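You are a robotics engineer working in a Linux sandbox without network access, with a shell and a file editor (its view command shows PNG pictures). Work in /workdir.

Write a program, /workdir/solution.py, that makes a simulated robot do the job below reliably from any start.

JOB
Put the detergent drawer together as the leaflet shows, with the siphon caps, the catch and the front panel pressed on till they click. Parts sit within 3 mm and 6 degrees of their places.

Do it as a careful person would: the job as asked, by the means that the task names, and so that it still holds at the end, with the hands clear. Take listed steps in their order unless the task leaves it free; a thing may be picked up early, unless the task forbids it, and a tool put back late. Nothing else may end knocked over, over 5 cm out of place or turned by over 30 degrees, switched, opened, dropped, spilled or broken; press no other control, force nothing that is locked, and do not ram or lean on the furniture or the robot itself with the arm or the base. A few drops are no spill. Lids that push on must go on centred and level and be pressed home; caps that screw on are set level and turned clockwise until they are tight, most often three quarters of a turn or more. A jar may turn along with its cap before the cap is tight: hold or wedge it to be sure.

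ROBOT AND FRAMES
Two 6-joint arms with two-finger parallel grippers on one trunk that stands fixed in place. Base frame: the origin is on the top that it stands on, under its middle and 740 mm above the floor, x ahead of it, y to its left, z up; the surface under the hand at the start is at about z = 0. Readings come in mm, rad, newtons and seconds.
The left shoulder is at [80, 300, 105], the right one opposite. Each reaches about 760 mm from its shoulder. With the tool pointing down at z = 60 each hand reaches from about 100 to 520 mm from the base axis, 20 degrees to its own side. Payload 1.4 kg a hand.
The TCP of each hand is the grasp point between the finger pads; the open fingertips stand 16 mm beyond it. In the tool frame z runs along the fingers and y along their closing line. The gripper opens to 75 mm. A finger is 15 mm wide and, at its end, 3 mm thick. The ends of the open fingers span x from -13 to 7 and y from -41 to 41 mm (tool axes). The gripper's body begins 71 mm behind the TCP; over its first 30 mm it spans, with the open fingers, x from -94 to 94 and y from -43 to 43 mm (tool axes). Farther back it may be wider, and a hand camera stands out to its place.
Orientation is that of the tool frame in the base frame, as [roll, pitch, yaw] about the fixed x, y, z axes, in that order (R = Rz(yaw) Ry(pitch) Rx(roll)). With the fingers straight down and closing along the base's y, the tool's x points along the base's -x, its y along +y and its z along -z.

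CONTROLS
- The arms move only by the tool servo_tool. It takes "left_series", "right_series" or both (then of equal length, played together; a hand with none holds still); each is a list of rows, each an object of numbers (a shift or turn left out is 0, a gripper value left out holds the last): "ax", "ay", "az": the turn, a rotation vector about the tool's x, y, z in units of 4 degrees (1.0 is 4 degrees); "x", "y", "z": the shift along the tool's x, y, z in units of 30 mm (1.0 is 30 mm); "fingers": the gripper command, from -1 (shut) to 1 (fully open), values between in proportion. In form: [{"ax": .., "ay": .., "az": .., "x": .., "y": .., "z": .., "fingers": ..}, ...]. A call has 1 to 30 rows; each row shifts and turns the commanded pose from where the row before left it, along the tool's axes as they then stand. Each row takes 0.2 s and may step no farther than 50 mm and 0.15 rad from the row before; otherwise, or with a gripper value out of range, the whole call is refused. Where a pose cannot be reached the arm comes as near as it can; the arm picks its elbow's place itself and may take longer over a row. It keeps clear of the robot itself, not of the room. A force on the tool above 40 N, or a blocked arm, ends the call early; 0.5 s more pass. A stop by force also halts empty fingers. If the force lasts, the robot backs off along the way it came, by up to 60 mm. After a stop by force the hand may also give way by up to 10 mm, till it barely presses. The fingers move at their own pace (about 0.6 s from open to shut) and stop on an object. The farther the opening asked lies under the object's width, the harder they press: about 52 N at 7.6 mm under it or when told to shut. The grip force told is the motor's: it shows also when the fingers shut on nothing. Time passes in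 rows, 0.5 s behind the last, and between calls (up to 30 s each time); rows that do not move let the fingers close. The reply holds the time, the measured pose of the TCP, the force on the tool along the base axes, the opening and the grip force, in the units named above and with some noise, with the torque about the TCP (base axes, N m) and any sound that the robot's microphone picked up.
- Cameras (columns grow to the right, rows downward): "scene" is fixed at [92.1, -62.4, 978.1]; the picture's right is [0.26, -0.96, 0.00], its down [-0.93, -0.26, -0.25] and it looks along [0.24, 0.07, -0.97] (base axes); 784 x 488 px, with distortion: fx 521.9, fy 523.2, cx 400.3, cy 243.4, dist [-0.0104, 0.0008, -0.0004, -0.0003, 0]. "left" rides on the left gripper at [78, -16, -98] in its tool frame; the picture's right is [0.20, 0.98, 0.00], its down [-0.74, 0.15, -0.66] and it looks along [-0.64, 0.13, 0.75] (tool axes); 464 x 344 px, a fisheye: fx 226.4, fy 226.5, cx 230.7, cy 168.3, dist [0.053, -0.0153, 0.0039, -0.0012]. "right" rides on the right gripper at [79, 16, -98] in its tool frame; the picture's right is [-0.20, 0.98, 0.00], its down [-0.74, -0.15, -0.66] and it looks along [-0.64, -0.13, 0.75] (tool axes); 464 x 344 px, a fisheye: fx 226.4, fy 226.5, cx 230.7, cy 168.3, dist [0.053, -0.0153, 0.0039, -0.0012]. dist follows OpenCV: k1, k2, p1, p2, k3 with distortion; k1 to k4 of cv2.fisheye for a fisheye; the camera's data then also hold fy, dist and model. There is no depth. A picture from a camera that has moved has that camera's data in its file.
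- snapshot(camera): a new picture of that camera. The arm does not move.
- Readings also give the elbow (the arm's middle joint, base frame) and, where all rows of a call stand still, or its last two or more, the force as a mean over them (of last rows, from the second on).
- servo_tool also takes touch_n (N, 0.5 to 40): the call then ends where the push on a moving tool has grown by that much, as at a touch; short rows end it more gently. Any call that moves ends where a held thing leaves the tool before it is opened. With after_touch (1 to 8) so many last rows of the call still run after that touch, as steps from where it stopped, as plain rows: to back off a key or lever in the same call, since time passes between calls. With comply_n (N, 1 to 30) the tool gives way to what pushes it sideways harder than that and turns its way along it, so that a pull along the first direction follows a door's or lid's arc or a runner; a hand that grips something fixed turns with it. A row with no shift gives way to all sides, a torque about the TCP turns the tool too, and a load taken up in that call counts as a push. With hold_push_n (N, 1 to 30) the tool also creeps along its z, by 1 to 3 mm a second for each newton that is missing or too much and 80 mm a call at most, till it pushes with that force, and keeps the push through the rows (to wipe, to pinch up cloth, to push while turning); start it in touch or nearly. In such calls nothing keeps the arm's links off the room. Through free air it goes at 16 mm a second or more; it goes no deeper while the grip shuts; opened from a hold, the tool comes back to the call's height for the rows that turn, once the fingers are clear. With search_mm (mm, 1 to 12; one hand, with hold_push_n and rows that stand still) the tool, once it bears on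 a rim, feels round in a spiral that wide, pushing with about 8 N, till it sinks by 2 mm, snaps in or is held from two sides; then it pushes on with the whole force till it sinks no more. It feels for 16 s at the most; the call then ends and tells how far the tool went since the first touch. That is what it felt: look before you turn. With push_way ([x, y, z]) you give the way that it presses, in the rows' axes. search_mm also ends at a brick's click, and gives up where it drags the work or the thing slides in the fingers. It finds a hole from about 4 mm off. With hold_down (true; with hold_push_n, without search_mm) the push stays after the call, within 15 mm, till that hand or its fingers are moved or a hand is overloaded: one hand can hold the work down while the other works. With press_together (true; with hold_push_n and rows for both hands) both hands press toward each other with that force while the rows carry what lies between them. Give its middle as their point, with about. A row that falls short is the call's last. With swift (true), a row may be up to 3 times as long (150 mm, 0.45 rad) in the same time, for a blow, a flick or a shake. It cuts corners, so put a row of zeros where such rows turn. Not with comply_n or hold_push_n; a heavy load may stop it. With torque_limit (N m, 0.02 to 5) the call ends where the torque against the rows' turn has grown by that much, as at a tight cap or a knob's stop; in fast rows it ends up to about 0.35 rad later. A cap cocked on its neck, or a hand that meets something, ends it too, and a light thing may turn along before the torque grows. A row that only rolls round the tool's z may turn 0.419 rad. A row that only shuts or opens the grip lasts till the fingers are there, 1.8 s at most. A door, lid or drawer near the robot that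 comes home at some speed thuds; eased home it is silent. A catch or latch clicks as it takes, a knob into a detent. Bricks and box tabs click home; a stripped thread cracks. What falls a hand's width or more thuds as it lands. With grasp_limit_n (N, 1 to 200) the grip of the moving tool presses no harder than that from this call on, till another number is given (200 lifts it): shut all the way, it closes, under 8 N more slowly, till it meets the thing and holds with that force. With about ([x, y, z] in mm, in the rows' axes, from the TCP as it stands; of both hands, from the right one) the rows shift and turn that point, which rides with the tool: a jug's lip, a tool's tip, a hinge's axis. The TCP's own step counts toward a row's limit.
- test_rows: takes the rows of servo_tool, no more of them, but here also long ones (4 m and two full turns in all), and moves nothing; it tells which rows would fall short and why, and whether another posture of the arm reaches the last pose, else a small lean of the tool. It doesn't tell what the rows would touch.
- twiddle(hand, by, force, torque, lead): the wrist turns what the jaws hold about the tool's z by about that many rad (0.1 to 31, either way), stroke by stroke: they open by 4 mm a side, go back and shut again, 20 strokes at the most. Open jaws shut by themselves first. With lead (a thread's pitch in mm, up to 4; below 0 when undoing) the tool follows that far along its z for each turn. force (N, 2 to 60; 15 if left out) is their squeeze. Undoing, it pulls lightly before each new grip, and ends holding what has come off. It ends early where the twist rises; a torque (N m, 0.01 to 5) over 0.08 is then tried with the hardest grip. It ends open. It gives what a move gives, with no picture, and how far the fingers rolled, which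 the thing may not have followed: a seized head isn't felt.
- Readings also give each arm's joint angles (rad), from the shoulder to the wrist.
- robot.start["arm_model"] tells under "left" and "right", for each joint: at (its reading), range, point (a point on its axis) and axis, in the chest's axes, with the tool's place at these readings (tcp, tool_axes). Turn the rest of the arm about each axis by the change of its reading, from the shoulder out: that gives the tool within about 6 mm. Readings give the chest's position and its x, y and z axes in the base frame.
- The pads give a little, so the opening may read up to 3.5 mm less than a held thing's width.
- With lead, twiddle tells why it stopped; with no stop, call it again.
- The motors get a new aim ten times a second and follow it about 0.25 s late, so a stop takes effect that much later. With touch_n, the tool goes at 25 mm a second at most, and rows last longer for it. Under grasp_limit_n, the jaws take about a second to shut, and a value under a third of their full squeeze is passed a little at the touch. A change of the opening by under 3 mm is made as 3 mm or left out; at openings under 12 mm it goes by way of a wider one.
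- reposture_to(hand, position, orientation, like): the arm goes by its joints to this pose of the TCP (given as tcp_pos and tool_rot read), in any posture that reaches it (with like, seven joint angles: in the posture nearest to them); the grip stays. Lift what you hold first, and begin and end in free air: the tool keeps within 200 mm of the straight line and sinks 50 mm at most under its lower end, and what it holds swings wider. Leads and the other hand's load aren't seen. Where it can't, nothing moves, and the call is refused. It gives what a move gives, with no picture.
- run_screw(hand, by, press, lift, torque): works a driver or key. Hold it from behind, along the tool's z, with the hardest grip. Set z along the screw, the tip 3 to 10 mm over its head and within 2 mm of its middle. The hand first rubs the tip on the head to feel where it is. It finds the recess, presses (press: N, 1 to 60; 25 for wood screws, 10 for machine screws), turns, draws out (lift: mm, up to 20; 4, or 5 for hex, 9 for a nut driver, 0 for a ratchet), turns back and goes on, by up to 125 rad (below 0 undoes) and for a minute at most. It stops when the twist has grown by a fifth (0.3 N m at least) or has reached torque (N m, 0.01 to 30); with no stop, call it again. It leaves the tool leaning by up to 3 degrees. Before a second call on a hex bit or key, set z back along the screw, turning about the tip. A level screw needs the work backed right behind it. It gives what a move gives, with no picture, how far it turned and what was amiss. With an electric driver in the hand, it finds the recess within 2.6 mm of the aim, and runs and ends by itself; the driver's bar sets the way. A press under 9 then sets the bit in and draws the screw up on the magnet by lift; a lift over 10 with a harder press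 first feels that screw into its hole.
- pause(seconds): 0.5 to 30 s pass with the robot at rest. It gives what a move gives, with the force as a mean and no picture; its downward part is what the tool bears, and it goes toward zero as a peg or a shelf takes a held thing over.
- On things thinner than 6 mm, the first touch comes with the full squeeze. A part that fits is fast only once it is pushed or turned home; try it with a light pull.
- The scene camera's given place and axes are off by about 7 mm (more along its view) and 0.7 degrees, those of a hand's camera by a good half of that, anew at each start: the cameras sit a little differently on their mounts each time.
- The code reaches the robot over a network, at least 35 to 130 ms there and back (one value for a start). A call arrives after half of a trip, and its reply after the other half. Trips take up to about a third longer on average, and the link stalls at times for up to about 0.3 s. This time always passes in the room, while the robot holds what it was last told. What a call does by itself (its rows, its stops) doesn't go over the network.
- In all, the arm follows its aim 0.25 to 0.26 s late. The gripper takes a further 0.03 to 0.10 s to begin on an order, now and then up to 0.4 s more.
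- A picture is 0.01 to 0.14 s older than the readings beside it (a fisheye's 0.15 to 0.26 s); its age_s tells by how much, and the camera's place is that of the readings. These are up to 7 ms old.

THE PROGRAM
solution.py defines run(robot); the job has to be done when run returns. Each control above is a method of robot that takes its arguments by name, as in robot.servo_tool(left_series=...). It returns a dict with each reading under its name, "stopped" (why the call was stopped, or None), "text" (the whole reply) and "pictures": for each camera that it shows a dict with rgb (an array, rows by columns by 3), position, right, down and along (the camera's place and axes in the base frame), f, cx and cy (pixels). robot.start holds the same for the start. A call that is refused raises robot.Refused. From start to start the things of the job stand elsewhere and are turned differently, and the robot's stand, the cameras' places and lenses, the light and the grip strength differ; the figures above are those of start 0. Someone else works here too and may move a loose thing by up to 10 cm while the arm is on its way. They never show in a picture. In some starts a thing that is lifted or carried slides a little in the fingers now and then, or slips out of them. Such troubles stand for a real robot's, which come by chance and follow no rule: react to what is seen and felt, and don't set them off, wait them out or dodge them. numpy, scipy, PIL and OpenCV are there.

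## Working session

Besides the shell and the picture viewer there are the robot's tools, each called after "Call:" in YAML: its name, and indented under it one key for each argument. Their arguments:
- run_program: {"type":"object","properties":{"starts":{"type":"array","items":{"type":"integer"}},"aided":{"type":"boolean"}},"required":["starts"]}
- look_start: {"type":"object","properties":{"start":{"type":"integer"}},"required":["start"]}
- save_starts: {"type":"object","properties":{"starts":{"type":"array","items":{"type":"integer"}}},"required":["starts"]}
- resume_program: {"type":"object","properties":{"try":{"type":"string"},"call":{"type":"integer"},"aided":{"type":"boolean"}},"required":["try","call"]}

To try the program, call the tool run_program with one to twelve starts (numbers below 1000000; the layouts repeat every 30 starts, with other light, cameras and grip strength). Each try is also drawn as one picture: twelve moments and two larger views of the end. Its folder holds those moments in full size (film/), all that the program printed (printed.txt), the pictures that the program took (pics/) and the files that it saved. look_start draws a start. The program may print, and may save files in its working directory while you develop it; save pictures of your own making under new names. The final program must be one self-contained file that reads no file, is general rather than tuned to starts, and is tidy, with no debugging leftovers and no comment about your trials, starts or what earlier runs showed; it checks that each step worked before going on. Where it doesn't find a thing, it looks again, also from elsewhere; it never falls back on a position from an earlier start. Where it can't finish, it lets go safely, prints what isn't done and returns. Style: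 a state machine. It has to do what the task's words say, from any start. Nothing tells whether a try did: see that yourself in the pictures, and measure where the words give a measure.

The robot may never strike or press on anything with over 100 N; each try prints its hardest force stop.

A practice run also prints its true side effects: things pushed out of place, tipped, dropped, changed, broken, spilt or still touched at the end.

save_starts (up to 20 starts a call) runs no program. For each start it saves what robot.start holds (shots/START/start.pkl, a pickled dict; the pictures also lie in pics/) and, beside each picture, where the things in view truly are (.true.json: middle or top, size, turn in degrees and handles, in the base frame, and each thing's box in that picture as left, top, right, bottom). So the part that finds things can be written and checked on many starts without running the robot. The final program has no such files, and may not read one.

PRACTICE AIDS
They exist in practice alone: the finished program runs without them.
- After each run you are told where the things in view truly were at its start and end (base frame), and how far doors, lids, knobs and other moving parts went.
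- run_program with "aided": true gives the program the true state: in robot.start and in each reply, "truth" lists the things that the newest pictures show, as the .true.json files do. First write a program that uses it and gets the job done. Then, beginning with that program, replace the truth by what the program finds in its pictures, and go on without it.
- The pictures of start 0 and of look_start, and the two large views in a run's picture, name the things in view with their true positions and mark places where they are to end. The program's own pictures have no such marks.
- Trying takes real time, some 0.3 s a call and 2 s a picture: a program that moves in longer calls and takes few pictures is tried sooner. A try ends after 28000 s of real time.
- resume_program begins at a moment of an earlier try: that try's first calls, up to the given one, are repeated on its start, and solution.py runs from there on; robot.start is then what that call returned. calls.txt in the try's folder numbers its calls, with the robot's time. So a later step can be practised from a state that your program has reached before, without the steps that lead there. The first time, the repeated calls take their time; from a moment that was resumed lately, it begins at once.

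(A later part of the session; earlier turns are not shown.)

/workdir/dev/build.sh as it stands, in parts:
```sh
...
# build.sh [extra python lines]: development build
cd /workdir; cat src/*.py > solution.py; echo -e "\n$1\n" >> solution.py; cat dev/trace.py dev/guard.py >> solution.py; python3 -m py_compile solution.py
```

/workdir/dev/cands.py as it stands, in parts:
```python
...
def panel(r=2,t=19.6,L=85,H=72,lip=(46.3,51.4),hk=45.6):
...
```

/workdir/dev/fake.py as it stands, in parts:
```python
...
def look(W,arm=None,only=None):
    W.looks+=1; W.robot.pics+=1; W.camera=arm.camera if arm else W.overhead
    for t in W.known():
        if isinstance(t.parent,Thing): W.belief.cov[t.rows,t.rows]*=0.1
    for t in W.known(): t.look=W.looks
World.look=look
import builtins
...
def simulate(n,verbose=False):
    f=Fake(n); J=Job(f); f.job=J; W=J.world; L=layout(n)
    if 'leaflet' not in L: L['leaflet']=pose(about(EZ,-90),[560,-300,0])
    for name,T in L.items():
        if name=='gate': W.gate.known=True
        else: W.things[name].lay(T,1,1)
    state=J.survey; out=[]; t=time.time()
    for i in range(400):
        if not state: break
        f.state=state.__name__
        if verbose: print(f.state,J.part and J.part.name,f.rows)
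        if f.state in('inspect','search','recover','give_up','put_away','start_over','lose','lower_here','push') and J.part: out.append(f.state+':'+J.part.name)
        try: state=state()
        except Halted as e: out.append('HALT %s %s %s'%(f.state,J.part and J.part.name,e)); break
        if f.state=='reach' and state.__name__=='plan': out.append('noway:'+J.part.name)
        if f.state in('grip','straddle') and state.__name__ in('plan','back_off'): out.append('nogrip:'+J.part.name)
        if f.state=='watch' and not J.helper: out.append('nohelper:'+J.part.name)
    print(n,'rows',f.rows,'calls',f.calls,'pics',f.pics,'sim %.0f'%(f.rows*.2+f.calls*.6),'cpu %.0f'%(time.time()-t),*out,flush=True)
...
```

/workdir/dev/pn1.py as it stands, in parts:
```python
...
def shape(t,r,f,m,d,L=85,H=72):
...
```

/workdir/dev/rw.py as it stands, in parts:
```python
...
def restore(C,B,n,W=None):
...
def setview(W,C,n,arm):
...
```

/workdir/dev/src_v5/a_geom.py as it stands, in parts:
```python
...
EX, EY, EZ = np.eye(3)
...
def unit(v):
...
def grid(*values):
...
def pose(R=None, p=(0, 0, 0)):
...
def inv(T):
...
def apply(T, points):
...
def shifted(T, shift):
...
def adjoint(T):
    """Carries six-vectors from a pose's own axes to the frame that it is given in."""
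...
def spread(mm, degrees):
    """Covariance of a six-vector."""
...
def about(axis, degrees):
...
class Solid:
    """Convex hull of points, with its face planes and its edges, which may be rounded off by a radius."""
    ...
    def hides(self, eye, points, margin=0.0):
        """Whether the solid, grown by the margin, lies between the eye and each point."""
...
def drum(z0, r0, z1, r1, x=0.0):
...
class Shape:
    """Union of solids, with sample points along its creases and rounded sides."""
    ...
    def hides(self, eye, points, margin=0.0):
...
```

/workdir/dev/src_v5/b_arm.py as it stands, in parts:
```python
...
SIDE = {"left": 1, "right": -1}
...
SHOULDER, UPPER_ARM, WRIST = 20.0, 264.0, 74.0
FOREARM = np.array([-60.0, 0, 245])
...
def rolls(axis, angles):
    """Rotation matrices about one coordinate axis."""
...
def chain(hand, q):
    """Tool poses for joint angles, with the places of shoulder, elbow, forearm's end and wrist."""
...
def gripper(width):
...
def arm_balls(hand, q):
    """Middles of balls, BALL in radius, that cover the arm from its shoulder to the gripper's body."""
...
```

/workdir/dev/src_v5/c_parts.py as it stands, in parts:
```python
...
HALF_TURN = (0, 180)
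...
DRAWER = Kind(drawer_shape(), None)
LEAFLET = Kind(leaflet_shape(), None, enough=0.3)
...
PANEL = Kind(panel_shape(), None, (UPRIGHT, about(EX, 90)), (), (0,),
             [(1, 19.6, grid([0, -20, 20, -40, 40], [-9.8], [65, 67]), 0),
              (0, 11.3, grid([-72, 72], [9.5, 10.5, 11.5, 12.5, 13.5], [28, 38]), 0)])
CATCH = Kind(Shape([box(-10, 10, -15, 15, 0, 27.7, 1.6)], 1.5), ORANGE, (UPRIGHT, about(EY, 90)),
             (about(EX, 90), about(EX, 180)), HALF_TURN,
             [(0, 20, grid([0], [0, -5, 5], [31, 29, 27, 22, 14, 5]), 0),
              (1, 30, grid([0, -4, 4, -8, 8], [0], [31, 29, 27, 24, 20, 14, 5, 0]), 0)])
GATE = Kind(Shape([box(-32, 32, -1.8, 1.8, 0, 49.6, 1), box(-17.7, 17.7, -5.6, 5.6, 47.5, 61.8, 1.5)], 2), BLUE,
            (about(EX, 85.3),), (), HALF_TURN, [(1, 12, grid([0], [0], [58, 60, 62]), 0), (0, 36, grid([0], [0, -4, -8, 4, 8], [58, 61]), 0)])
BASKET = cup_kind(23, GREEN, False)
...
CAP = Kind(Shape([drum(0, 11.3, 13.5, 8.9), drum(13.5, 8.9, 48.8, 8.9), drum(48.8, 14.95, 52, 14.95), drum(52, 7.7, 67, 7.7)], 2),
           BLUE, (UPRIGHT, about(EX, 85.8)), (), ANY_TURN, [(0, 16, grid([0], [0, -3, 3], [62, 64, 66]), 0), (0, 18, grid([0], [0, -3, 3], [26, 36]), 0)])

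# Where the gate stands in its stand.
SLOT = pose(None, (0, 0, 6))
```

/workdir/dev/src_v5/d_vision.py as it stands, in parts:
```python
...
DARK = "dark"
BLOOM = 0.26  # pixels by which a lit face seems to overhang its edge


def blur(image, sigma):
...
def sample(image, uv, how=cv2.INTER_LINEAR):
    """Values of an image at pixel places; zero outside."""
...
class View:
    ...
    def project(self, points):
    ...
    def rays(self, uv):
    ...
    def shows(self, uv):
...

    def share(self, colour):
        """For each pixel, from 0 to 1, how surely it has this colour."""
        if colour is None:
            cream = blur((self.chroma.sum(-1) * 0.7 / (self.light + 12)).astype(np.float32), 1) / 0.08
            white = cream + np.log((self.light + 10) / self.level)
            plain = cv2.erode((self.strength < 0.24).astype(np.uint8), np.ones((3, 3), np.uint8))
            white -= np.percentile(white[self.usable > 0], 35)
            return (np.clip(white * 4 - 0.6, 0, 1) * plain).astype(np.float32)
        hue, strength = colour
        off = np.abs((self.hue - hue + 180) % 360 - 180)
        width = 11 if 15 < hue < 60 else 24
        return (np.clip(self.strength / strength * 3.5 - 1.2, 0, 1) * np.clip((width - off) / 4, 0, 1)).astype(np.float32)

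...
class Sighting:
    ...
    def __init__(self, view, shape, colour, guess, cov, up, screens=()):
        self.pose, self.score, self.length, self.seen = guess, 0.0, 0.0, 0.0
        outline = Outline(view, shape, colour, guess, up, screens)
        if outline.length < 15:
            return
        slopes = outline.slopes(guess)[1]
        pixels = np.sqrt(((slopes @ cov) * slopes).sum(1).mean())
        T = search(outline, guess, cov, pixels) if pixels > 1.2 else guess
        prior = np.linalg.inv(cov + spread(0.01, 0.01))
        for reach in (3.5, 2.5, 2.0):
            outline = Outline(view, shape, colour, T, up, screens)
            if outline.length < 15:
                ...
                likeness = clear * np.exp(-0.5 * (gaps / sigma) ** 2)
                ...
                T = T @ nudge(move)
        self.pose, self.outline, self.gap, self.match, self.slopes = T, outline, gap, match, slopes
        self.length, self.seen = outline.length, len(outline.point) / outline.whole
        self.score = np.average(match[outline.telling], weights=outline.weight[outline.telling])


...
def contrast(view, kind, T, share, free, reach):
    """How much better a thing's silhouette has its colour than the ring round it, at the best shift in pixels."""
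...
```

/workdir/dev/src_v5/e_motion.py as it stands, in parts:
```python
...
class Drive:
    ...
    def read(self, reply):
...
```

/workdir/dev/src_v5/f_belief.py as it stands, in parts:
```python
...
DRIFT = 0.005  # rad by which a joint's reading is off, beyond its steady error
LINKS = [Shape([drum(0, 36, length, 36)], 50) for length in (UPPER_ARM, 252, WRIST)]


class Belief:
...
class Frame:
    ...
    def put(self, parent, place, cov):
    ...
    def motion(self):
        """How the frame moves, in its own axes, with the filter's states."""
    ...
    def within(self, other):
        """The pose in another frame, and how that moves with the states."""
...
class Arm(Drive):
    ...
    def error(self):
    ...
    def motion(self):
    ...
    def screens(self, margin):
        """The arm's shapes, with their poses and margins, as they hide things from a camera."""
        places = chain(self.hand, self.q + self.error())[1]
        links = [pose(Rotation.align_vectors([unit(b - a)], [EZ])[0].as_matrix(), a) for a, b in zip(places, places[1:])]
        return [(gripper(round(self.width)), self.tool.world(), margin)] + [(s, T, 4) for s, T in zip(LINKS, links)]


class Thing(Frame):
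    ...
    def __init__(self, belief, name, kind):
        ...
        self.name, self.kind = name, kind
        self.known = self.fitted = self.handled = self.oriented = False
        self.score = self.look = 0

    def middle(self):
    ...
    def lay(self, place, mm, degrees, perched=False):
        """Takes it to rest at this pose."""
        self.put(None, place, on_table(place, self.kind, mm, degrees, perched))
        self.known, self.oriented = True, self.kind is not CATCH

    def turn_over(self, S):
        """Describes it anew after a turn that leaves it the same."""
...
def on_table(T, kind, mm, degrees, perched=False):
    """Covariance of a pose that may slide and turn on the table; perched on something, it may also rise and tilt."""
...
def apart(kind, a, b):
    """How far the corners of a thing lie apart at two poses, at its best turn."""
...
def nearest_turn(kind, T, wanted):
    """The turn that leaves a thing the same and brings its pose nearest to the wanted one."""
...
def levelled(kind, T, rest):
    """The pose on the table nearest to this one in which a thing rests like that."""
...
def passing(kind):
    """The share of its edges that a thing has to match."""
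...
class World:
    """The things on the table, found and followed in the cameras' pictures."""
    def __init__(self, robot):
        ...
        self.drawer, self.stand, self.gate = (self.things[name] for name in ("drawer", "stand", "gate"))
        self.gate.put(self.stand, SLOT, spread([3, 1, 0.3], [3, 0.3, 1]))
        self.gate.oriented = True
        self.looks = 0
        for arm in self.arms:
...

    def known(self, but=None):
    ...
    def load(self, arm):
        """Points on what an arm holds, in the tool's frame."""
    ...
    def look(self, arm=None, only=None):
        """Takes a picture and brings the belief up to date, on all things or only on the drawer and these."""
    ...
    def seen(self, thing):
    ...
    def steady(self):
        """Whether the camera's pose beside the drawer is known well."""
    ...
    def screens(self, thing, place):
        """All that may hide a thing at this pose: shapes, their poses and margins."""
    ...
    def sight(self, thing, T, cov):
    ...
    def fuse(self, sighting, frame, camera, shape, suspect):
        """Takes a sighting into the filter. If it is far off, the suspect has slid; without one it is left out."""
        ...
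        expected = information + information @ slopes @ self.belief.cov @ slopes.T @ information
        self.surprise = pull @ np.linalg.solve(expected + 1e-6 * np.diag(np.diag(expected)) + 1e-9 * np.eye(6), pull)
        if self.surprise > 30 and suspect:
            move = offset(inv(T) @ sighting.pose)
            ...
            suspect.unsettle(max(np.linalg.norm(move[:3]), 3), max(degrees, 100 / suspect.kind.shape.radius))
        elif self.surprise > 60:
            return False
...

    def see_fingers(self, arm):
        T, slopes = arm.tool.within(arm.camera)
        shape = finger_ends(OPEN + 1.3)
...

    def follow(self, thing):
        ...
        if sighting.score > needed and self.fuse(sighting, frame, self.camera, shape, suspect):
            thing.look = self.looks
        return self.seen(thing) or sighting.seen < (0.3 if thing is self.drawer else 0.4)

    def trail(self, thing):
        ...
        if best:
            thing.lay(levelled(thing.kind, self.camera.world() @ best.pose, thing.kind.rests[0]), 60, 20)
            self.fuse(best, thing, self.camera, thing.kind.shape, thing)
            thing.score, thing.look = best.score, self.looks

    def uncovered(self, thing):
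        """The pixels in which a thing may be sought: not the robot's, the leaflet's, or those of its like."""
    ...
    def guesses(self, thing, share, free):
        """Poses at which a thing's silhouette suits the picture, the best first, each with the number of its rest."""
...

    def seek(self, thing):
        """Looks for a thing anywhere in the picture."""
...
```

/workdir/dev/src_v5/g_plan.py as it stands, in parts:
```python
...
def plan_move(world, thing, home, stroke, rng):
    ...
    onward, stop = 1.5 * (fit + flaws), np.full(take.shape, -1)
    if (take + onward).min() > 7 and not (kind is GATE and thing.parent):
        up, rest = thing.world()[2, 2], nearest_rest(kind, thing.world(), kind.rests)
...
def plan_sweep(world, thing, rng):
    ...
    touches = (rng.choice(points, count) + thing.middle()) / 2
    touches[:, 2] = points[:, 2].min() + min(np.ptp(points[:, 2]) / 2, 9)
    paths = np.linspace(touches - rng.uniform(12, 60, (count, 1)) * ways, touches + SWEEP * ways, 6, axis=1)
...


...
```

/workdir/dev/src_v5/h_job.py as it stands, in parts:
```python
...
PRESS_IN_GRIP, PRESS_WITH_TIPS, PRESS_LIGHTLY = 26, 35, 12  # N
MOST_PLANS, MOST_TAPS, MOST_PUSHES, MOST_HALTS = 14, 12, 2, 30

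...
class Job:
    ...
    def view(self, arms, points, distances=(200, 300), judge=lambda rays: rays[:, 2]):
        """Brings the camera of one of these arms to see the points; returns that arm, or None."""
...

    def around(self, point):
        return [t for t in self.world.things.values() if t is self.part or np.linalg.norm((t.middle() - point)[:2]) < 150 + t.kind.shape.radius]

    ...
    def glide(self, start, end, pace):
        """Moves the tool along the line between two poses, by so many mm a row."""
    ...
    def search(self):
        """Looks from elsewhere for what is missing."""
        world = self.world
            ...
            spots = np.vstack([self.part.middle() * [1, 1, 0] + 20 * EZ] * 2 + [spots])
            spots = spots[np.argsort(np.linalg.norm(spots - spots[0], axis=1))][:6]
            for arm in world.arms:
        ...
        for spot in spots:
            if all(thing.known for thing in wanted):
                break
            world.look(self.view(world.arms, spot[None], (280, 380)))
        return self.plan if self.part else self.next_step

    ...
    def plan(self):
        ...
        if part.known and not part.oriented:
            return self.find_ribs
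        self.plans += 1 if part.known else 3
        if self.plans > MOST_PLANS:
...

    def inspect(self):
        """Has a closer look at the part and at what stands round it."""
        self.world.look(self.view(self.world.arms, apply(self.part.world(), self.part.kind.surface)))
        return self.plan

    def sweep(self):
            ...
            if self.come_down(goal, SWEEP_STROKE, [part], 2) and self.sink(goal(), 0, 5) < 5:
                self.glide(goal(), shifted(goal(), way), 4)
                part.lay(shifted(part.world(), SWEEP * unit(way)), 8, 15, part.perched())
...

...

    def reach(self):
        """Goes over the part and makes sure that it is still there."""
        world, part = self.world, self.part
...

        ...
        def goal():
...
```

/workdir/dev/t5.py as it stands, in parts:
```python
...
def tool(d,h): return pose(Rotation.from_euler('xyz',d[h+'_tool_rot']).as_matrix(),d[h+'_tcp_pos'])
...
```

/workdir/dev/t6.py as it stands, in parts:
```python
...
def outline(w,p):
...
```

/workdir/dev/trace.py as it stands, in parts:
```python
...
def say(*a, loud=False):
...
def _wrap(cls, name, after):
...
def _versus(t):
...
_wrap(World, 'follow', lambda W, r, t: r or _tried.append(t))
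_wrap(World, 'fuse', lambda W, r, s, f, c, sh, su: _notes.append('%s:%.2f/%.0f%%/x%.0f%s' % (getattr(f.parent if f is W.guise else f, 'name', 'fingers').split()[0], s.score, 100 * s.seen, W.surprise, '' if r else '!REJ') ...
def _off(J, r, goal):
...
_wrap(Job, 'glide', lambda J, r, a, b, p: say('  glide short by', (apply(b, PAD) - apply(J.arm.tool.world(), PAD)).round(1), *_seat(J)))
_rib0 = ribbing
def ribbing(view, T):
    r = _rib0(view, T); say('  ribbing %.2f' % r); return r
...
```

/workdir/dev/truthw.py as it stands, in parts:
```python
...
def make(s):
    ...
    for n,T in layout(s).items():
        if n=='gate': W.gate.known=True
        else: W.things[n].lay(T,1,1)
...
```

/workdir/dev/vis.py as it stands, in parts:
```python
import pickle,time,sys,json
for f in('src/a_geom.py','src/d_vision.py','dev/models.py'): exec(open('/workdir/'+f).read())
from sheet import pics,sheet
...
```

```bash
cd /workdir; python3 - <<'E'
import re
def sub(f,a,b,n=1):
    s=open(f).read(); assert s.count(a)==n,(f,a,s.count(a)); open(f,'w').write(s.replace(a,b))
V,F,J,G,C='src/d_vision.py','src/f_belief.py','src/h_job.py','src/g_plan.py','src/c_parts.py'
# A whiteness
sub(V,'''BLOOM = 0.26  # pixels by which a lit face seems to overhang its edge
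''','''BLOOM = 0.26  # pixels by which a lit face seems to overhang its edge
TABLE = np.array(grid(range(120, 521, 20), range(-500, 501, 20), [0]))
''')
sub(V,'''    def share(self, colour):
''','''    def over_table(self, image):
        """An image less its usual value on the table."""
        uv = self.project(apply(inv(self.told), TABLE))
        uv = uv[self.shows(uv) & (sample(self.light, uv[:, None])[:, 0] > 0.4 * self.level)]
        return image - np.median(sample(image, uv[:, None]) if len(uv) > 30 else image)

    def share(self, colour):
''')
sub(V,'''            white = cream + np.log((self.light + 10) / self.level)
            plain = cv2.erode((self.strength < 0.24).astype(np.uint8), np.ones((3, 3), np.uint8))
            white -= np.percentile(white[self.usable > 0], 35)
''','''            white = np.minimum(self.over_table(cream), 0.7) + self.over_table(np.log(self.light + 10))
            plain = cv2.erode((self.strength < 0.24).astype(np.uint8), np.ones((3, 3), np.uint8))
''')
# Sighting
sub(V,'''        self.pose, self.score, self.length, self.seen = guess, 0.0, 0.0, 0.0
''','''        self.pose, self.score, self.length, self.seen = guess, 0.0, 0.0, 0.0
        self.point, self.weight, self.match = np.zeros((0, 3)), np.zeros(0), np.zeros(0)
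''')
sub(V,'''        self.pose, self.outline, self.gap, self.match, self.slopes = T, outline, gap, match, slopes
        self.length, self.seen = outline.length, len(outline.point) / outline.whole
        self.score = np.average(match[outline.telling], weights=outline.weight[outline.telling])
''','''        self.pose, self.point, self.weight, self.match = T, outline.point, outline.weight, match
        self.length, self.seen = outline.length, len(outline.point) / outline.whole
        self.score = np.average(match[outline.telling], weights=outline.weight[outline.telling])

    def support(self, par, edges=True):
        """By how much these edges, taken together, match better than par."""
        return (self.match - par) @ (self.weight * edges)
''')
# parts
sub(C,'''            (about(EX, 85.3),), (), HALF_TURN, [(1, 12, grid([0], [0], [58, 60, 62]), 0), (0, 36, grid([0], [0, -4, -8, 4, 8], [58, 61]), 0)])''',
'''            (about(EX, 85.3),), (about(EX, 180),), HALF_TURN,
            [(1, 12, grid([0], [0], [58, 60, 62]), 0), (0, 36, grid([0], [0, -4, -8, 4, 8], [58, 61]), 0),
             (0, 64, grid([0], [0, -5, 5], [10, 25]), 2)])''')
sub(C,'''# Where the gate stands in its stand.
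SLOT = pose(None, (0, 0, 6))
''','''SLOT = pose(None, (0, 0, 6))  # where the gate stands in its stand
ABOUT_FACE = pose(about(EZ, 180), (0, -19.6, 0))  # swaps the panel's front and back
''')
# belief
sub(F,'''        self.known = self.fitted = self.handled = self.oriented = False
''','''        self.known = self.confirmed = self.oriented = self.handled = self.fitted = False
''')
sub(F,'''        """Takes it to rest at this pose."""
        self.put(None, place, on_table(place, self.kind, mm, degrees, perched))
        self.known, self.oriented = True, self.kind is not CATCH
''','''        """Takes it to rest at this pose. The catch and the standing panel look much the same either way round."""
        self.put(None, place, on_table(place, self.kind, mm, degrees, perched))
        self.known, self.oriented = True, not (self.kind is CATCH or self.kind is PANEL and place[2, 2] > 0.9)
''')
sub(F,'''        self.gate.put(self.stand, SLOT, spread([3, 1, 0.3], [3, 0.3, 1]))
        self.gate.oriented = True
''','')
sub(F,'''        self.surprise = pull @ np.linalg.solve(expected + 1e-6 * np.diag(np.diag(expected)) + 1e-9 * np.eye(6), pull)
        if self.surprise > 30 and suspect:''','''        surprise = pull @ np.linalg.solve(expected + 1e-6 * np.diag(np.diag(expected)) + 1e-9 * np.eye(6), pull)
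        if surprise > 30 and suspect:''')
sub(F,'elif self.surprise > 60:','elif surprise > 60:')
sub(F,'''    def see_fingers(self, arm):
''','''    def adopt(self, thing, sighting, rest):
        """Takes a thing to be where a sighting has it: resting on the table like that or, with no rest, perched."""
        T = self.camera.world() @ sighting.pose
        thing.lay(T if rest is None else levelled(thing.kind, T, rest), 60, 20, rest is None)
        self.fuse(sighting, thing, self.camera, thing.kind.shape, thing)
        thing.score, thing.look = sighting.score, self.looks

    def see_fingers(self, arm):
''')
sub(F,'''            thing.look = self.looks
        return self.seen(thing) or''','''            thing.look = self.looks
            thing.confirmed |= self.camera is not self.overhead
        return self.seen(thing) or''')
sub(F,'''            thing.lay(levelled(thing.kind, self.camera.world() @ best.pose, thing.kind.rests[0]), 60, 20)
            self.fuse(best, thing, self.camera, thing.kind.shape, thing)
            thing.score, thing.look = best.score, self.looks
''','''            self.adopt(thing, best, thing.kind.rests[0])

    def face(self, panel):
        """Tells the standing panel's back from its front by its hooks; false if the picture leaves that open."""
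        T, slopes = panel.within(self.camera)
        cov = slopes @ self.belief.cov @ slopes.T + spread([5, 2, 0.3], [0.2, 0.2, 1])
        fits = [max((self.sight(panel, T @ S @ pose(None, x * EX), cov) for x in (0, -12, 12, -24, 24)), key=lambda fit: fit.support(0.4))
                for S in (np.eye(4), ABOUT_FACE)]
        hooks = [fit.support(0.22, (fit.point[:, 1] > 1.5) & (np.abs(fit.point[:, 0]) > 62)) for fit in fits]
        best = fits[np.argmax(hooks)]
        told = np.ptp(hooks) > 6 and best.score > 0.45
        if told:
            self.adopt(panel, best, PANEL.rests[0])
        return told
''')
s=open(F).read(); i=s.index('    def seek(self, thing):')
s=s[:i]+'''    def seek_in_stand(self, gate, share, free):
        """Looks for the gate all along its stand's slot; true if it is there."""
        (T, slopes), best = self.stand.within(self.camera), None
        for x in sorted(range(-56, 57, 8), key=abs):
            place = shifted(SLOT, x * EX)
            moves = adjoint(inv(place)) @ slopes
            play = spread([4, 1.5, 0.3 + abs(x) / 30], [4, 0.3 + abs(x) / 8, 1.5])
            sighting = self.sight(gate, T @ place, moves @ self.belief.cov @ moves.T + play)
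            if sighting.seen > 0.25 and sighting.score > (best[0].score + 0.03 if best else 0.55):
                if contrast(self.view, GATE, sighting.pose, share, free, 0)[0] > 0.4:
                    best = sighting, place, play
        if best:
            gate.put(self.stand, *best[1:])
            self.fuse(best[0], gate, self.camera, GATE.shape, gate)
            gate.known, gate.oriented, gate.score, gate.look = True, True, best[0].score, self.looks
        return bool(best)

    def seek(self, thing):
        """Looks for a thing anywhere in the picture. The gate begins in its stand, and is not to be taken for a cap."""
        kind, camera = thing.kind, self.camera
        if kind is CAP and not (self.gate.known or self.gate.handled):
            return
        share, free = self.view.share(kind.colour), self.uncovered(thing)
        if kind is GATE and (self.stand.known and self.seek_in_stand(thing, share, free) or not (thing.confirmed or thing.handled)):
            return
        results = []
        for score, T, number in self.guesses(thing, share, free):
            guess, perched = inv(camera.world()) @ T, T[2, 3] > kind.rests[number][2, 3] + 1
            slopes = adjoint(inv(guess)) @ camera.motion()
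            loose = on_table(T, kind, 20, 4) if kind is LEAFLET else on_table(T, kind, 2 + 0.05 * kind.shape.radius, 6, perched)
            sighting = self.sight(thing, guess, loose + slopes @ self.belief.cov @ slopes.T * (0.05 if self.steady() else 0.5))
            score = contrast(self.view, kind, sighting.pose, share, free, 0)[0]
            if sighting.score > passing(kind) and sighting.seen > 0.5 and score > (0.3 if kind in (DRAWER, LEAFLET) else 0.55):
                merit = sighting.score + score - 0.12 * (number >= kind.usual) - 0.06 * perched
                results.append((merit, sighting, None if perched else kind.rests[number]))
                if kind is DRAWER and sighting.score > 0.7:
                    break
        if results:
            before, oriented = thing.world(), thing.known and thing.oriented
            self.adopt(thing, *max(results, key=lambda result: result[0])[1:])
            thing.turn_over(nearest_turn(kind, thing.world(), before))
            unmoved = apart(kind, before, thing.world()) < 8
            thing.oriented |= oriented and unmoved
            thing.confirmed = thing.confirmed and unmoved or kind is LEAFLET
        elif thing.known and kind is not LEAFLET:
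            thing.known = thing.confirmed and contrast(self.view, kind, thing.within(camera)[0], share, free, 3)[0] > 0.25

'''
open(F,'w').write(s)
# planning
sub(G,'''    if (take + onward).min() > 7 and not (kind is GATE and thing.parent):''','''    if (take + onward).min() > (99 if kind is GATE and thing.parent else 7):''')
sub(G,'min(np.ptp(points[:, 2]) / 2, 9)','min(np.ptp(points[:, 2]) / 4, 9)')
# job
sub(J,'MOST_HALTS = 14, 12, 2, 30','MOST_HALTS = 20, 12, 2, 30')
sub(J,'''        """Looks from elsewhere for what is missing."""''','''        """Looks from elsewhere for what is missing, and from close by at what has been seen only once."""''')
sub(J,'axis=1))][:6]','axis=1))]')
sub(J,'''            if all(thing.known for thing in wanted):
                break
''','''            for thing in wanted:
                if thing.known and not thing.confirmed:
                    self.look_closely(thing)
                    thing.known = world.seen(thing)
            if all(thing.known and thing.confirmed for thing in wanted):
                break
''')
sub(J,'''    def around(self, point):
''','''    def look_closely(self, thing):
        self.world.look(self.view(self.world.arms, apply(thing.world(), thing.kind.surface)))

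    def around(self, point):
''')
sub(J,'''        self.world.look(self.view(self.world.arms, apply(self.part.world(), self.part.kind.surface)))
        return self.plan
''','''        self.look_closely(self.part)
        return self.plan
''')
sub(J,'''            return self.find_ribs
''','''            return self.find_ribs if part.kind is CATCH else self.find_hooks
''')
sub(J,'''    def reach(self):
''','''    def find_hooks(self):
        """Finds out which side of the standing panel has the hooks."""
        world, part = self.world, self.part
        rays_used = np.zeros((1, 3))
        for _ in range(4):
            T = part.world()
            arm = self.view(world.arms, apply(T, part.kind.surface), (190, 280),
                            lambda rays: (rays @ rays_used.T > 0.9).sum(1) + 3 * np.abs(np.abs(rays @ T[:3, 1]) - 0.5) + np.abs(rays @ T[:3, 0]))
            world.look(arm, [part])
            if not part.known or part.world()[2, 2] < 0.9:
                return self.plan
            rays_used = np.vstack([rays_used, unit(part.middle() - world.camera.world()[:3, 3])])
            if world.face(part):
                break
        part.oriented = True
        return self.plan

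    def reach(self):
''')
sub(J,'self.glide(goal(), shifted(goal(), way), 4)','self.glide(goal(), shifted(goal(), way - 2 * EZ), 4)')
# dev tools
sub('dev/trace.py',"/x%.0f%s' % (getattr(f.parent if f is W.guise else f, 'name', 'fingers').split()[0], s.score, 100 * s.seen, W.surprise, ","%s' % (getattr(f.parent if f is W.guise else f, 'name', 'fingers').split()[0], s.score, 100 * s.seen, ")
sub('dev/trace.py',"_rib0 = ribbing\n","_wrap(World, 'face', lambda W, r, t: say('  face', r, _versus(t)))\n_rib0 = ribbing\n")
sub('dev/fake.py',"        if name=='gate': W.gate.known=True\n        else: W.things[name].lay(T,1,1)\n","        if name=='gate': W.gate.put(W.stand,SLOT,spread(1,1)); W.gate.known=W.gate.oriented=True\n        else: W.things[name].lay(T,1,1)\n")
sub('dev/fake.py',"    for t in W.known(): t.look=W.looks\nWorld.look=look","    for t in W.known(): t.look=W.looks; t.confirmed=True\nWorld.look=look; World.face=lambda W,t:True")
sub('dev/smoke.py',"W.gate.known=True","W.gate.put(W.stand,S.SLOT,S.spread(1,1)); W.gate.known=W.gate.oriented=True")
sub('dev/smoke.py',"t.look=W.looks\nS.World.look=look;","t.look=W.looks; t.confirmed=True\nS.World.look=look; S.World.face=lambda W,t:True;")
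sub('dev/truthw.py',"W.gate.known=True","W.gate.put(W.stand,SLOT,spread(1,1)); W.gate.known=W.gate.oriented=True")
E
cd dev; (python3 surv.py '*15?' > /tmp/s1.txt 2>&1; python3 surv.py '*145' >> /tmp/s1.txt 2>&1; python3 surv.py '*16[67]' >> /tmp/s1.txt 2>&1) & cd /workdir/dev; python3 surv.py '*16[0-5]' > /tmp/s2.txt 2>&1; wait; cat /tmp/s1.txt /tmp/s2.txt
```

```text
156 13s drawer ****** panel *-**-* gate ****-* |
157 12s drawer *****- panel *-**-* gate ****-. | softener cup:14 ****** stand:? *****. gate:? ****-. second cap:13 ****--
158 15s drawer ***-** panel .***** gate *-*--* | second cap:8 *---**
159 17s drawer *****- panel ****** gate .....* | gate:7 .....* first cap:5 .....* second cap:? ......
145 12s drawer ****** panel *****- gate ***-** |
166 15s drawer ****** panel *-**-* gate .****- |
167 10s drawer ****** panel **-*-* gate ***-** |
160 21s drawer .****- panel ...*-* gate ..*--* | panel:1 ...*-* gate:2 ..*--*
161 12s drawer ****** panel ****-* gate ***--* |
162 14s drawer ****** panel *-**-* gate ****-- | second cap:? *****.
163 12s drawer ****** panel ****** gate ***--* |
164 12s drawer *****- panel **-*-* gate ....** | gate:2 ....** first cap:1 ....** second cap:? ......
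165 19s drawer ****** panel *-.*-* gate ****-* | panel:2 *-.*-*
```

```bash
cd /workdir; cat dev/ov.py; grep -E "look|vs truth" runs/022_start157/trace.txt | head -16 | cut -c1-420; python3 - <<'E'
import cv2,numpy as np
a=[cv2.resize(cv2.imread('/workdir/runs/022_start%d/ov/%04d.jpg'%(s,n)),None,fx=.6,fy=.6,interpolation=cv2.INTER_AREA) for s,n in((157,3),(157,12),(162,3),(162,12))]
cv2.imwrite('/workdir/view/a.png',np.vstack([np.hstack(a[:2]),np.hstack(a[2:])]))
E
```

```text
"ov.py run n n n ...: overlays side by side"
import sys,glob,cv2,numpy as np
d=glob.glob('/workdir/runs/'+sys.argv[1])[0]; ims=[cv2.imread('%s/ov/%04d.jpg'%(d,int(n))) for n in sys.argv[2:]]
ims=[cv2.resize(i,(928,688)) if i.shape[1]!=928 else i for i in ims]
n=2 if len(ims)<5 else 3
while len(ims)%n: ims.append(ims[0]*0)
im=np.vstack([np.hstack(ims[i:i+n]) for i in range(0,len(ims),n)])
if n==3: im=cv2.resize(im,None,fx=2/3,fy=2/3,interpolation=cv2.INTER_AREA)
cv2.imwrite('/workdir/view/a.png',im)
[3 13s]   look scene fingers:0.59/62%/x9 fingers:0.62/62%/x4 drawer:0.87/70%/x0 leaflet:0.75/100%/x11 panel:0.69/73%/x3 softener:0.85/100%/x1 bleach:0.85/100%/x1 catch:0.84/100%/x0 stand:0.86/72%/x0 gate:0.72/77%/x2 first:0.65/100%/x1 second:0.66/100%/x1  | unknown: basket
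[3 13s]     vs truth drawer(16 9 -0 t0/0 y-115/-115)  panel(14 7 -1 t90/90 y-30/-30) softener(18 10 -0 t0/0 y-17/-17) bleach(15 9 -0 t0/0 y-55/125) catch(17 9 -0 t90/90 y147/-46)  gate(20 9 -0 t2/3 y-89/-90) first(17 8 -1 t0/0 y-1/-82) second(17 8 -1 t0/0 y-0/-82)
[4 13s]   look left drawer:0.91/100%/x3 bleach:0.90/100%/x2 softener:0.82/69%/x2 stand:0.87/81%/x1 first:0.75/100%/x6 gate:0.69/75%/x1 second:0.76/100%/x6 leaflet:0.99/29%/x3 catch:0.76/100%/x1  | unknown: basket
[4 13s]     vs truth drawer(10 6 0 t0/0 y-115/-115)  softener(12 7 -0 t0/0 y-17/-17) bleach(10 7 -0 t0/0 y-55/125) catch(11 5 -0 t90/90 y149/-46)  gate(13 6 -0 t3/3 y-90/-90) first(12 5 -1 t0/0 y-1/-82) second(10 5 -1 t0/0 y-0/-82)
[5 13s]   look right drawer:0.67/99%/x5 stand:0.72/61%/x1 gate:0.68/77%/x1 panel:0.61/96%/x1 softener:0.74/100%/x1 first:0.74/100%/x9 second:0.73/100%/x14 bleach:0.60/100%/x2 catch:0.61/100%/x1 leaflet:0.95/35%/x4 basket:0.73/100%/x0  | unknown:
[5 13s]     vs truth drawer(3 0 0 t0/0 y-116/-115)  panel(5 1 -1 t90/90 y-30/-30) softener(1 -3 -0 t0/0 y-18/-17) bleach(6 -2 -0 t0/0 y-56/125) basket(5 0 -0 t0/0 y-85/-85) catch(2 -3 -0 t90/90 y71/-46)  gate(0 -3 -0 t3/3 y-90/-90) first(1 -1 -0 t0/0 y-1/-82) second(1 -4 -1 t0/0 y-0/-82)
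[7 27s]   look left drawer:0.90/73%/x10 panel:0.71/100%/x3 softener:0.85/93%/x2 first:0.73/100%/x4 stand:0.87/49%/x2 gate:0.84/51%/x1 basket:0.74/67%/x0 second:0.77/100%/x5 catch:0.68/100%/x2 leaflet:0.90/56%/x17  | unknown:
[7 27s]     vs truth drawer(10 -1 0 t0/0 y-116/-115)  panel(14 1 -1 t90/90 y-31/-30) softener(7 -6 -0 t0/0 y-18/-17) basket(13 -2 -0 t0/0 y-85/-85) catch(7 -4 -0 t90/90 y-119/-46)  gate(5 -4 -0 t3/3 y-91/-90) first(7 -2 -1 t0/0 y-1/-82) second(6 -5 -1 t0/0 y-0/-82)
[10 35s]   look right drawer:0.75/73%/x41 softener:0.69/36%/x21 first:0.70/100%/x8 stand:0.86/39%/x4 bleach:0.70/66%/x3 leaflet:0.89/58%/x15  | unknown:
[10 35s]     vs truth drawer(6 -12 0 t0/0 y-118/-115)  softener(-6 -19 -0 t0/0 y-20/-17) bleach(13 -17 -0 t0/0 y-57/125)  first(-5 -11 -1 t0/0 y-1/-82)
[12 39s]   look scene panel:0.71/100%/x1 bleach:0.88/100%/x2 basket:0.80/44%/x1 softener:0.87/100%/x1 leaflet:0.97/100%/x13 gate:MISS(0.00) catch:MISS(0.46) stand:MISS(0.00) second cap:MISS(0.26) | unknown: stand gate
[12 39s]     vs truth  panel(14 -5 -1 t90/90 y-32/-30) softener(-6 -19 -0 t0/0 y-20/-17) bleach(13 -17 -0 t0/0 y-57/125) basket(11 -13 -0 t0/0 y-87/-85) catch(-3 -15 -0 t90/90 y-123/-46)  gate(-10 -14 -0 t3/3 y-92/-90) second(-6 -17 -1 t0/0 y-0/-82)
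[14 45s]   look right softener:0.85/100%/x1 first:0.71/100%/x2 second:0.72/100%/x2 catch:0.52/100%/x3 leaflet:0.96/26%/x1 stand:0.67/73%/x0 gate:0.72/61%/x2  | unknown:
[14 45s]     vs truth  softener(-6 -19 -0 t0/0 y-20/-17) catch(-3 -14 0 t90/90 y-134/-46)  gate(-10 -14 -0 t3/3 y-93/-90) first(-5 -11 -1 t0/0 y-1/-82) second(-7 -17 -1 t0/0 y-0/-82)
[17 58s]   look left panel:0.89/93%/x9 basket:0.97/100%/x3  | unknown:
[17 58s]     vs truth panel(14 -6 -1 t90/90 y-32/-30) basket(11 -13 -0 t0/0 y-87/-85)
```

View /workdir/view/a.png

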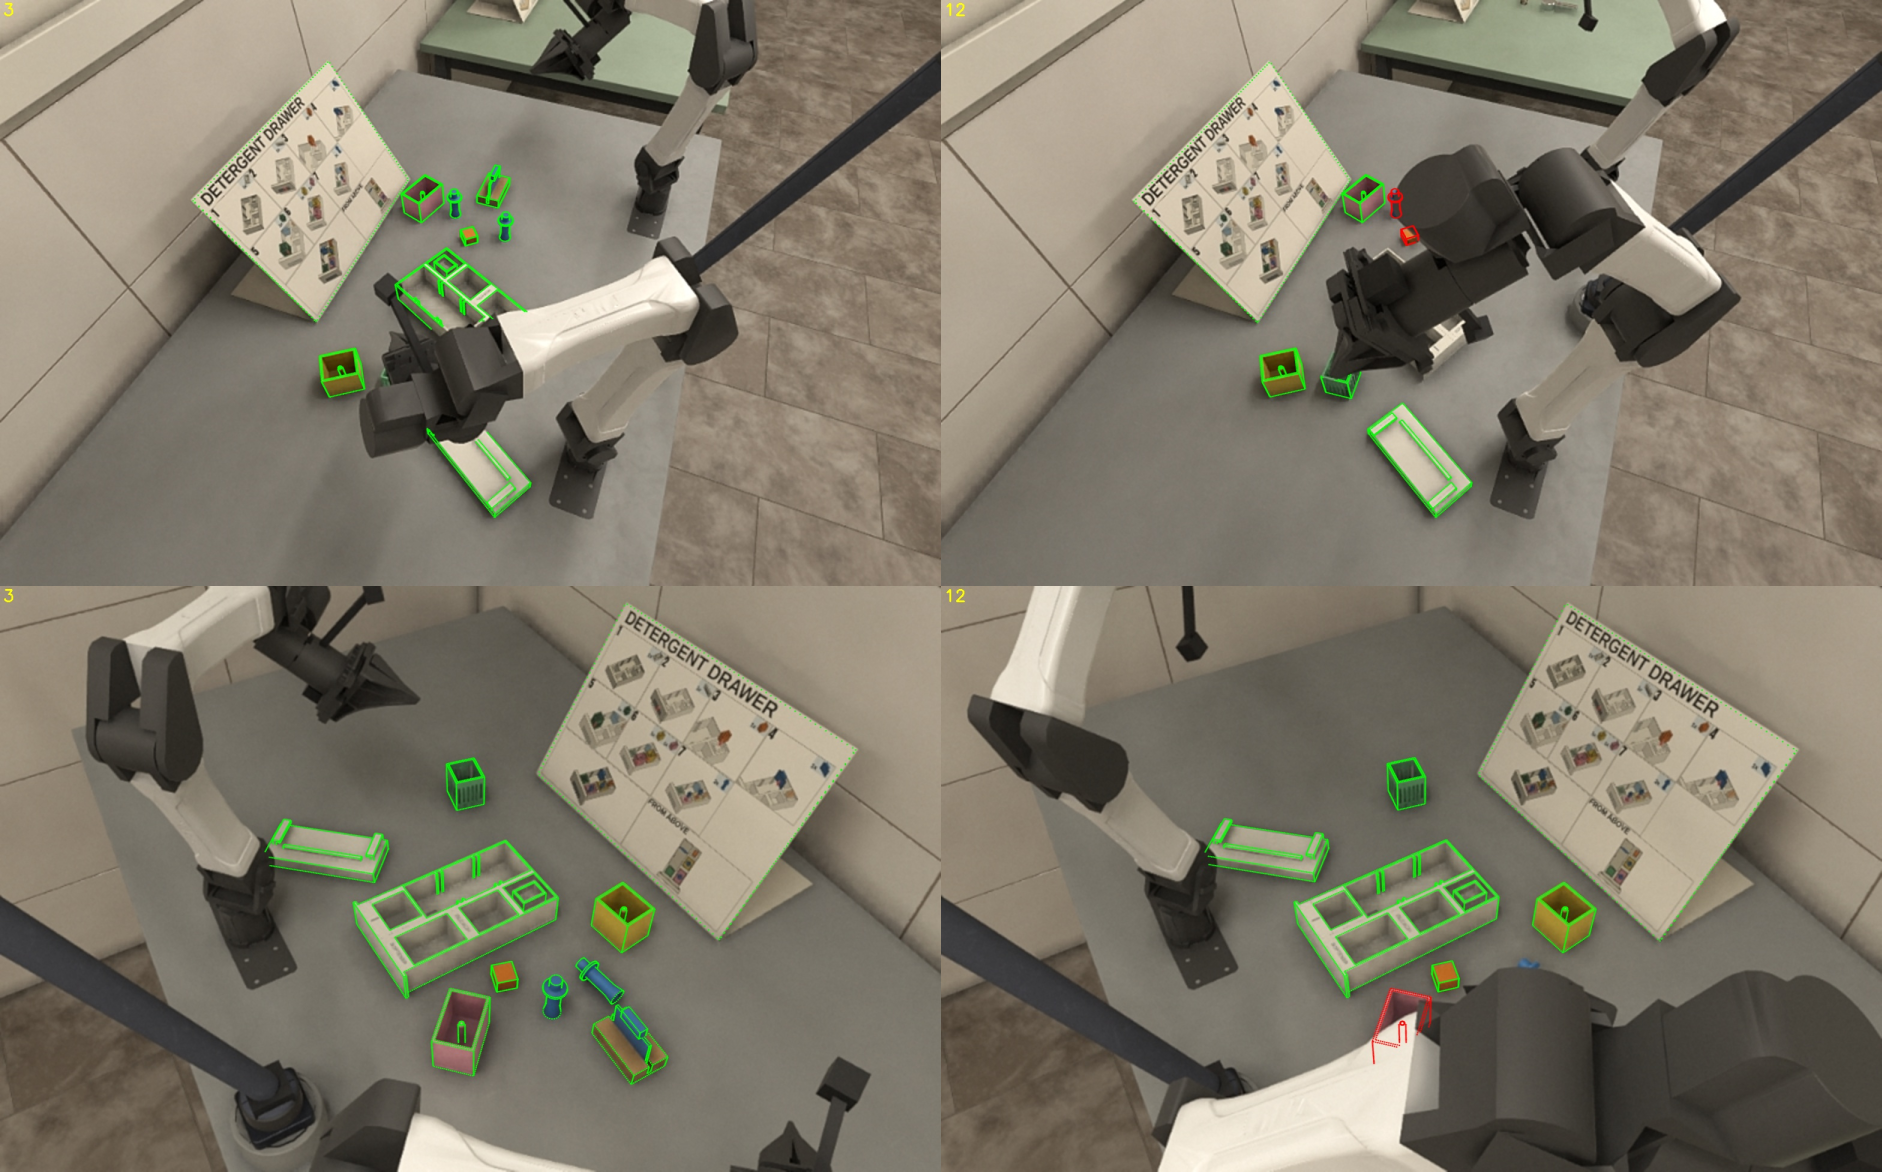

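```bash
cd /workdir; python3 - <<'E'
def sub(f,a,b,n=1):
    s=open(f).read(); assert s.count(a)==n,(f,a,s.count(a)); open(f,'w').write(s.replace(a,b))
F='src/f_belief.py'
sub(F,'''for length in (UPPER_ARM, 252, WRIST)]
''','''for length in (UPPER_ARM, 252, WRIST)]
MOTOR = Shape([Solid(50 * unit(grid(*[(-1, 0, 1)] * 3)))], 50)
''')
sub(F,'''        places = chain(self.hand, self.q + self.error())[1]
''','''        q = self.q + self.error()
        places = chain(self.hand, q)[1]
''')
sub(F,'''        return [(gripper(round(self.width)), self.tool.world(), margin)] + [(s, T, 4) for s, T in zip(LINKS, links)]
''','''        motors = [(MOTOR, pose(None, place), 4) for place in (*places[1:], arm_balls(self.hand, q)[-1])]
        return [(gripper(round(self.width)), self.tool.world(), margin)] + [(s, T, 4) for s, T in zip(LINKS, links)] + motors
''')
E
cd dev; cat > scr.py <<'E'
from rw import *
ims=[]
for s,n in((157,3),(157,12),(162,12),(159,12)):
    C,B=load('surveys/022_start%d.pkl'%s); W,arm,only=restore(C,B,n); setview(W,C,n,arm); v=W.view; cam=W.camera.world()
    uv=np.stack(np.meshgrid(np.arange(0,784,2.),np.arange(0,488,2.)),-1); ends=cam[:3,3]+v.rays(uv).reshape(-1,3)@cam[:3,:3].T*1500
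    m=np.any([sh.hides(apply(inv(T),cam[:3,3]),apply(inv(T),ends),mg) for a in W.arms for sh,T,mg in a.screens(1.5)],0).reshape(uv.shape[:2]).astype(np.uint8)
    im=v.rgb[:,:,::-1].copy(); cv2.drawContours(im,[c*2 for c in cv2.findContours(m,cv2.RETR_LIST,cv2.CHAIN_APPROX_NONE)[0]],-1,(0,255,0),1); ims.append(im)
cv2.imwrite('/workdir/view/a.png',np.vstack([np.hstack(ims[:2]),np.hstack(ims[2:])]))
E
python3 scr.py
```

```text
(no output)
```

View /workdir/view/a.png

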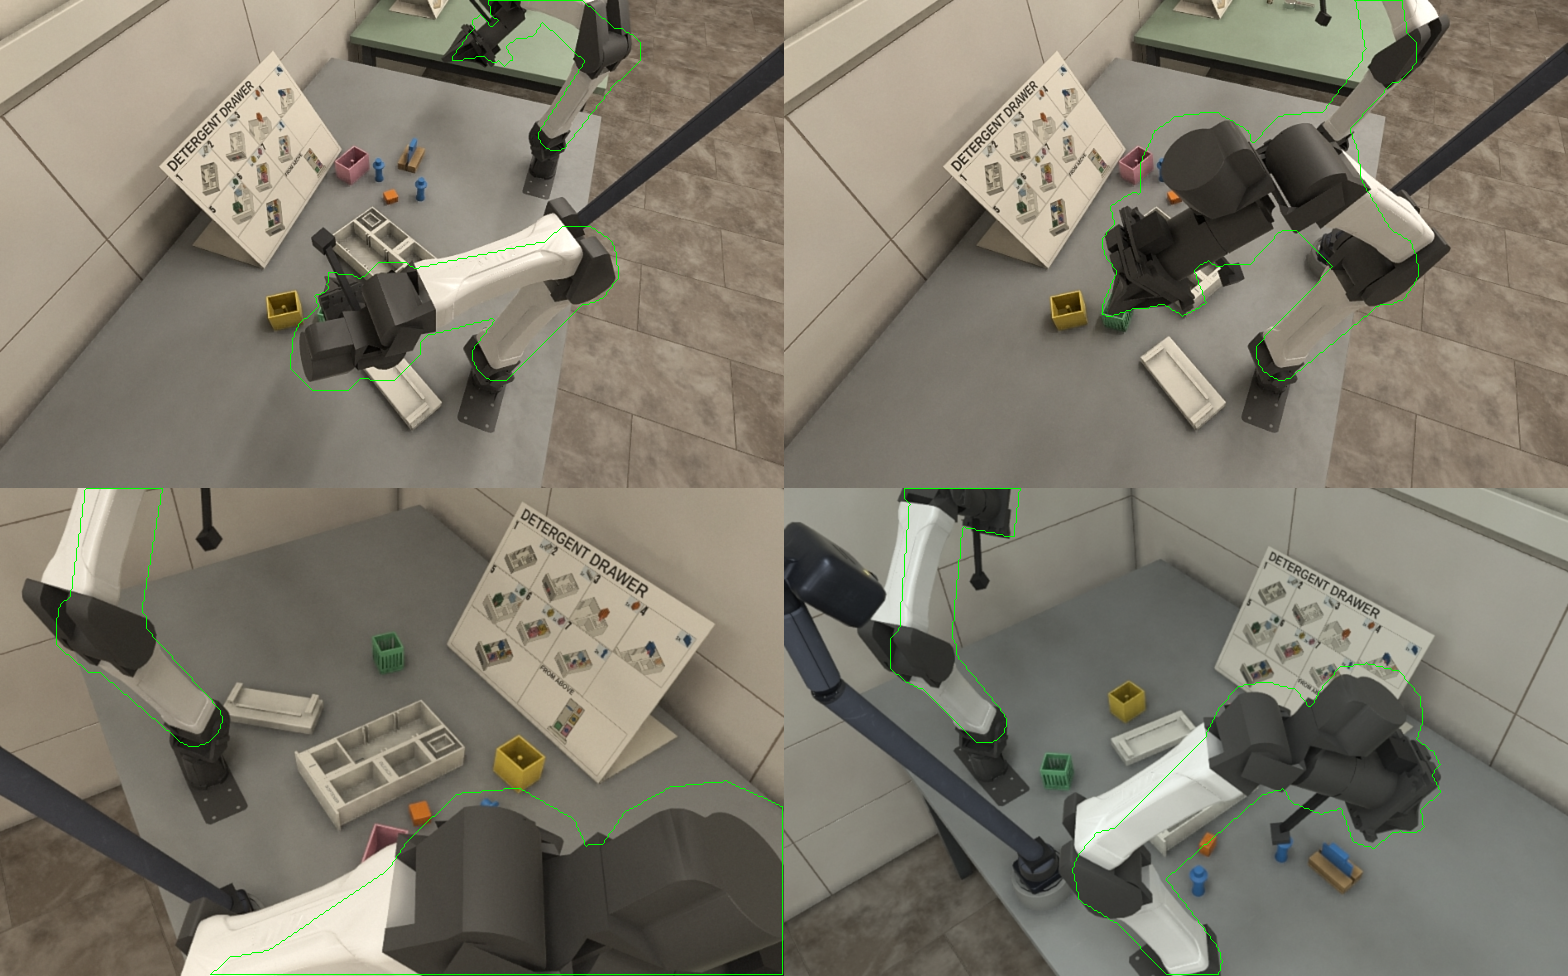

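```bash
cd /workdir; python3 - <<'E'
def sub(f,a,b,n=1):
    s=open(f).read(); assert s.count(a)==n,(f,a,s.count(a)); open(f,'w').write(s.replace(a,b))
F='src/f_belief.py'
sub(F,'''LINKS = [Shape([drum(0, 36, length, 36)], 50) for length in (UPPER_ARM, 252, WRIST)]
MOTOR = Shape([Solid(50 * unit(grid(*[(-1, 0, 1)] * 3)))], 50)
''','''LINKS = [Shape([drum(0, 36, UPPER_ARM, 36)], 50), Shape([drum(-20, 40, FOREARM[2], 36, FOREARM[0] + 8)], 50)]
MOTOR = Shape([Solid(46 * unit(grid(*[(-1, 0, 1)] * 3)))], 50)
''')
sub(F,'''        links = [pose(Rotation.align_vectors([unit(b - a)], [EZ])[0].as_matrix(), a) for a, b in zip(places, places[1:])]
''','''        links = [pose(rolls(2, -SIDE[self.hand] * q[0]) @ rolls(1, pitch), place) for pitch, place in zip(np.cumsum(q[1:3]), places)]
''')
E
cd dev; python3 scr.py
```

```text
(no output)
```

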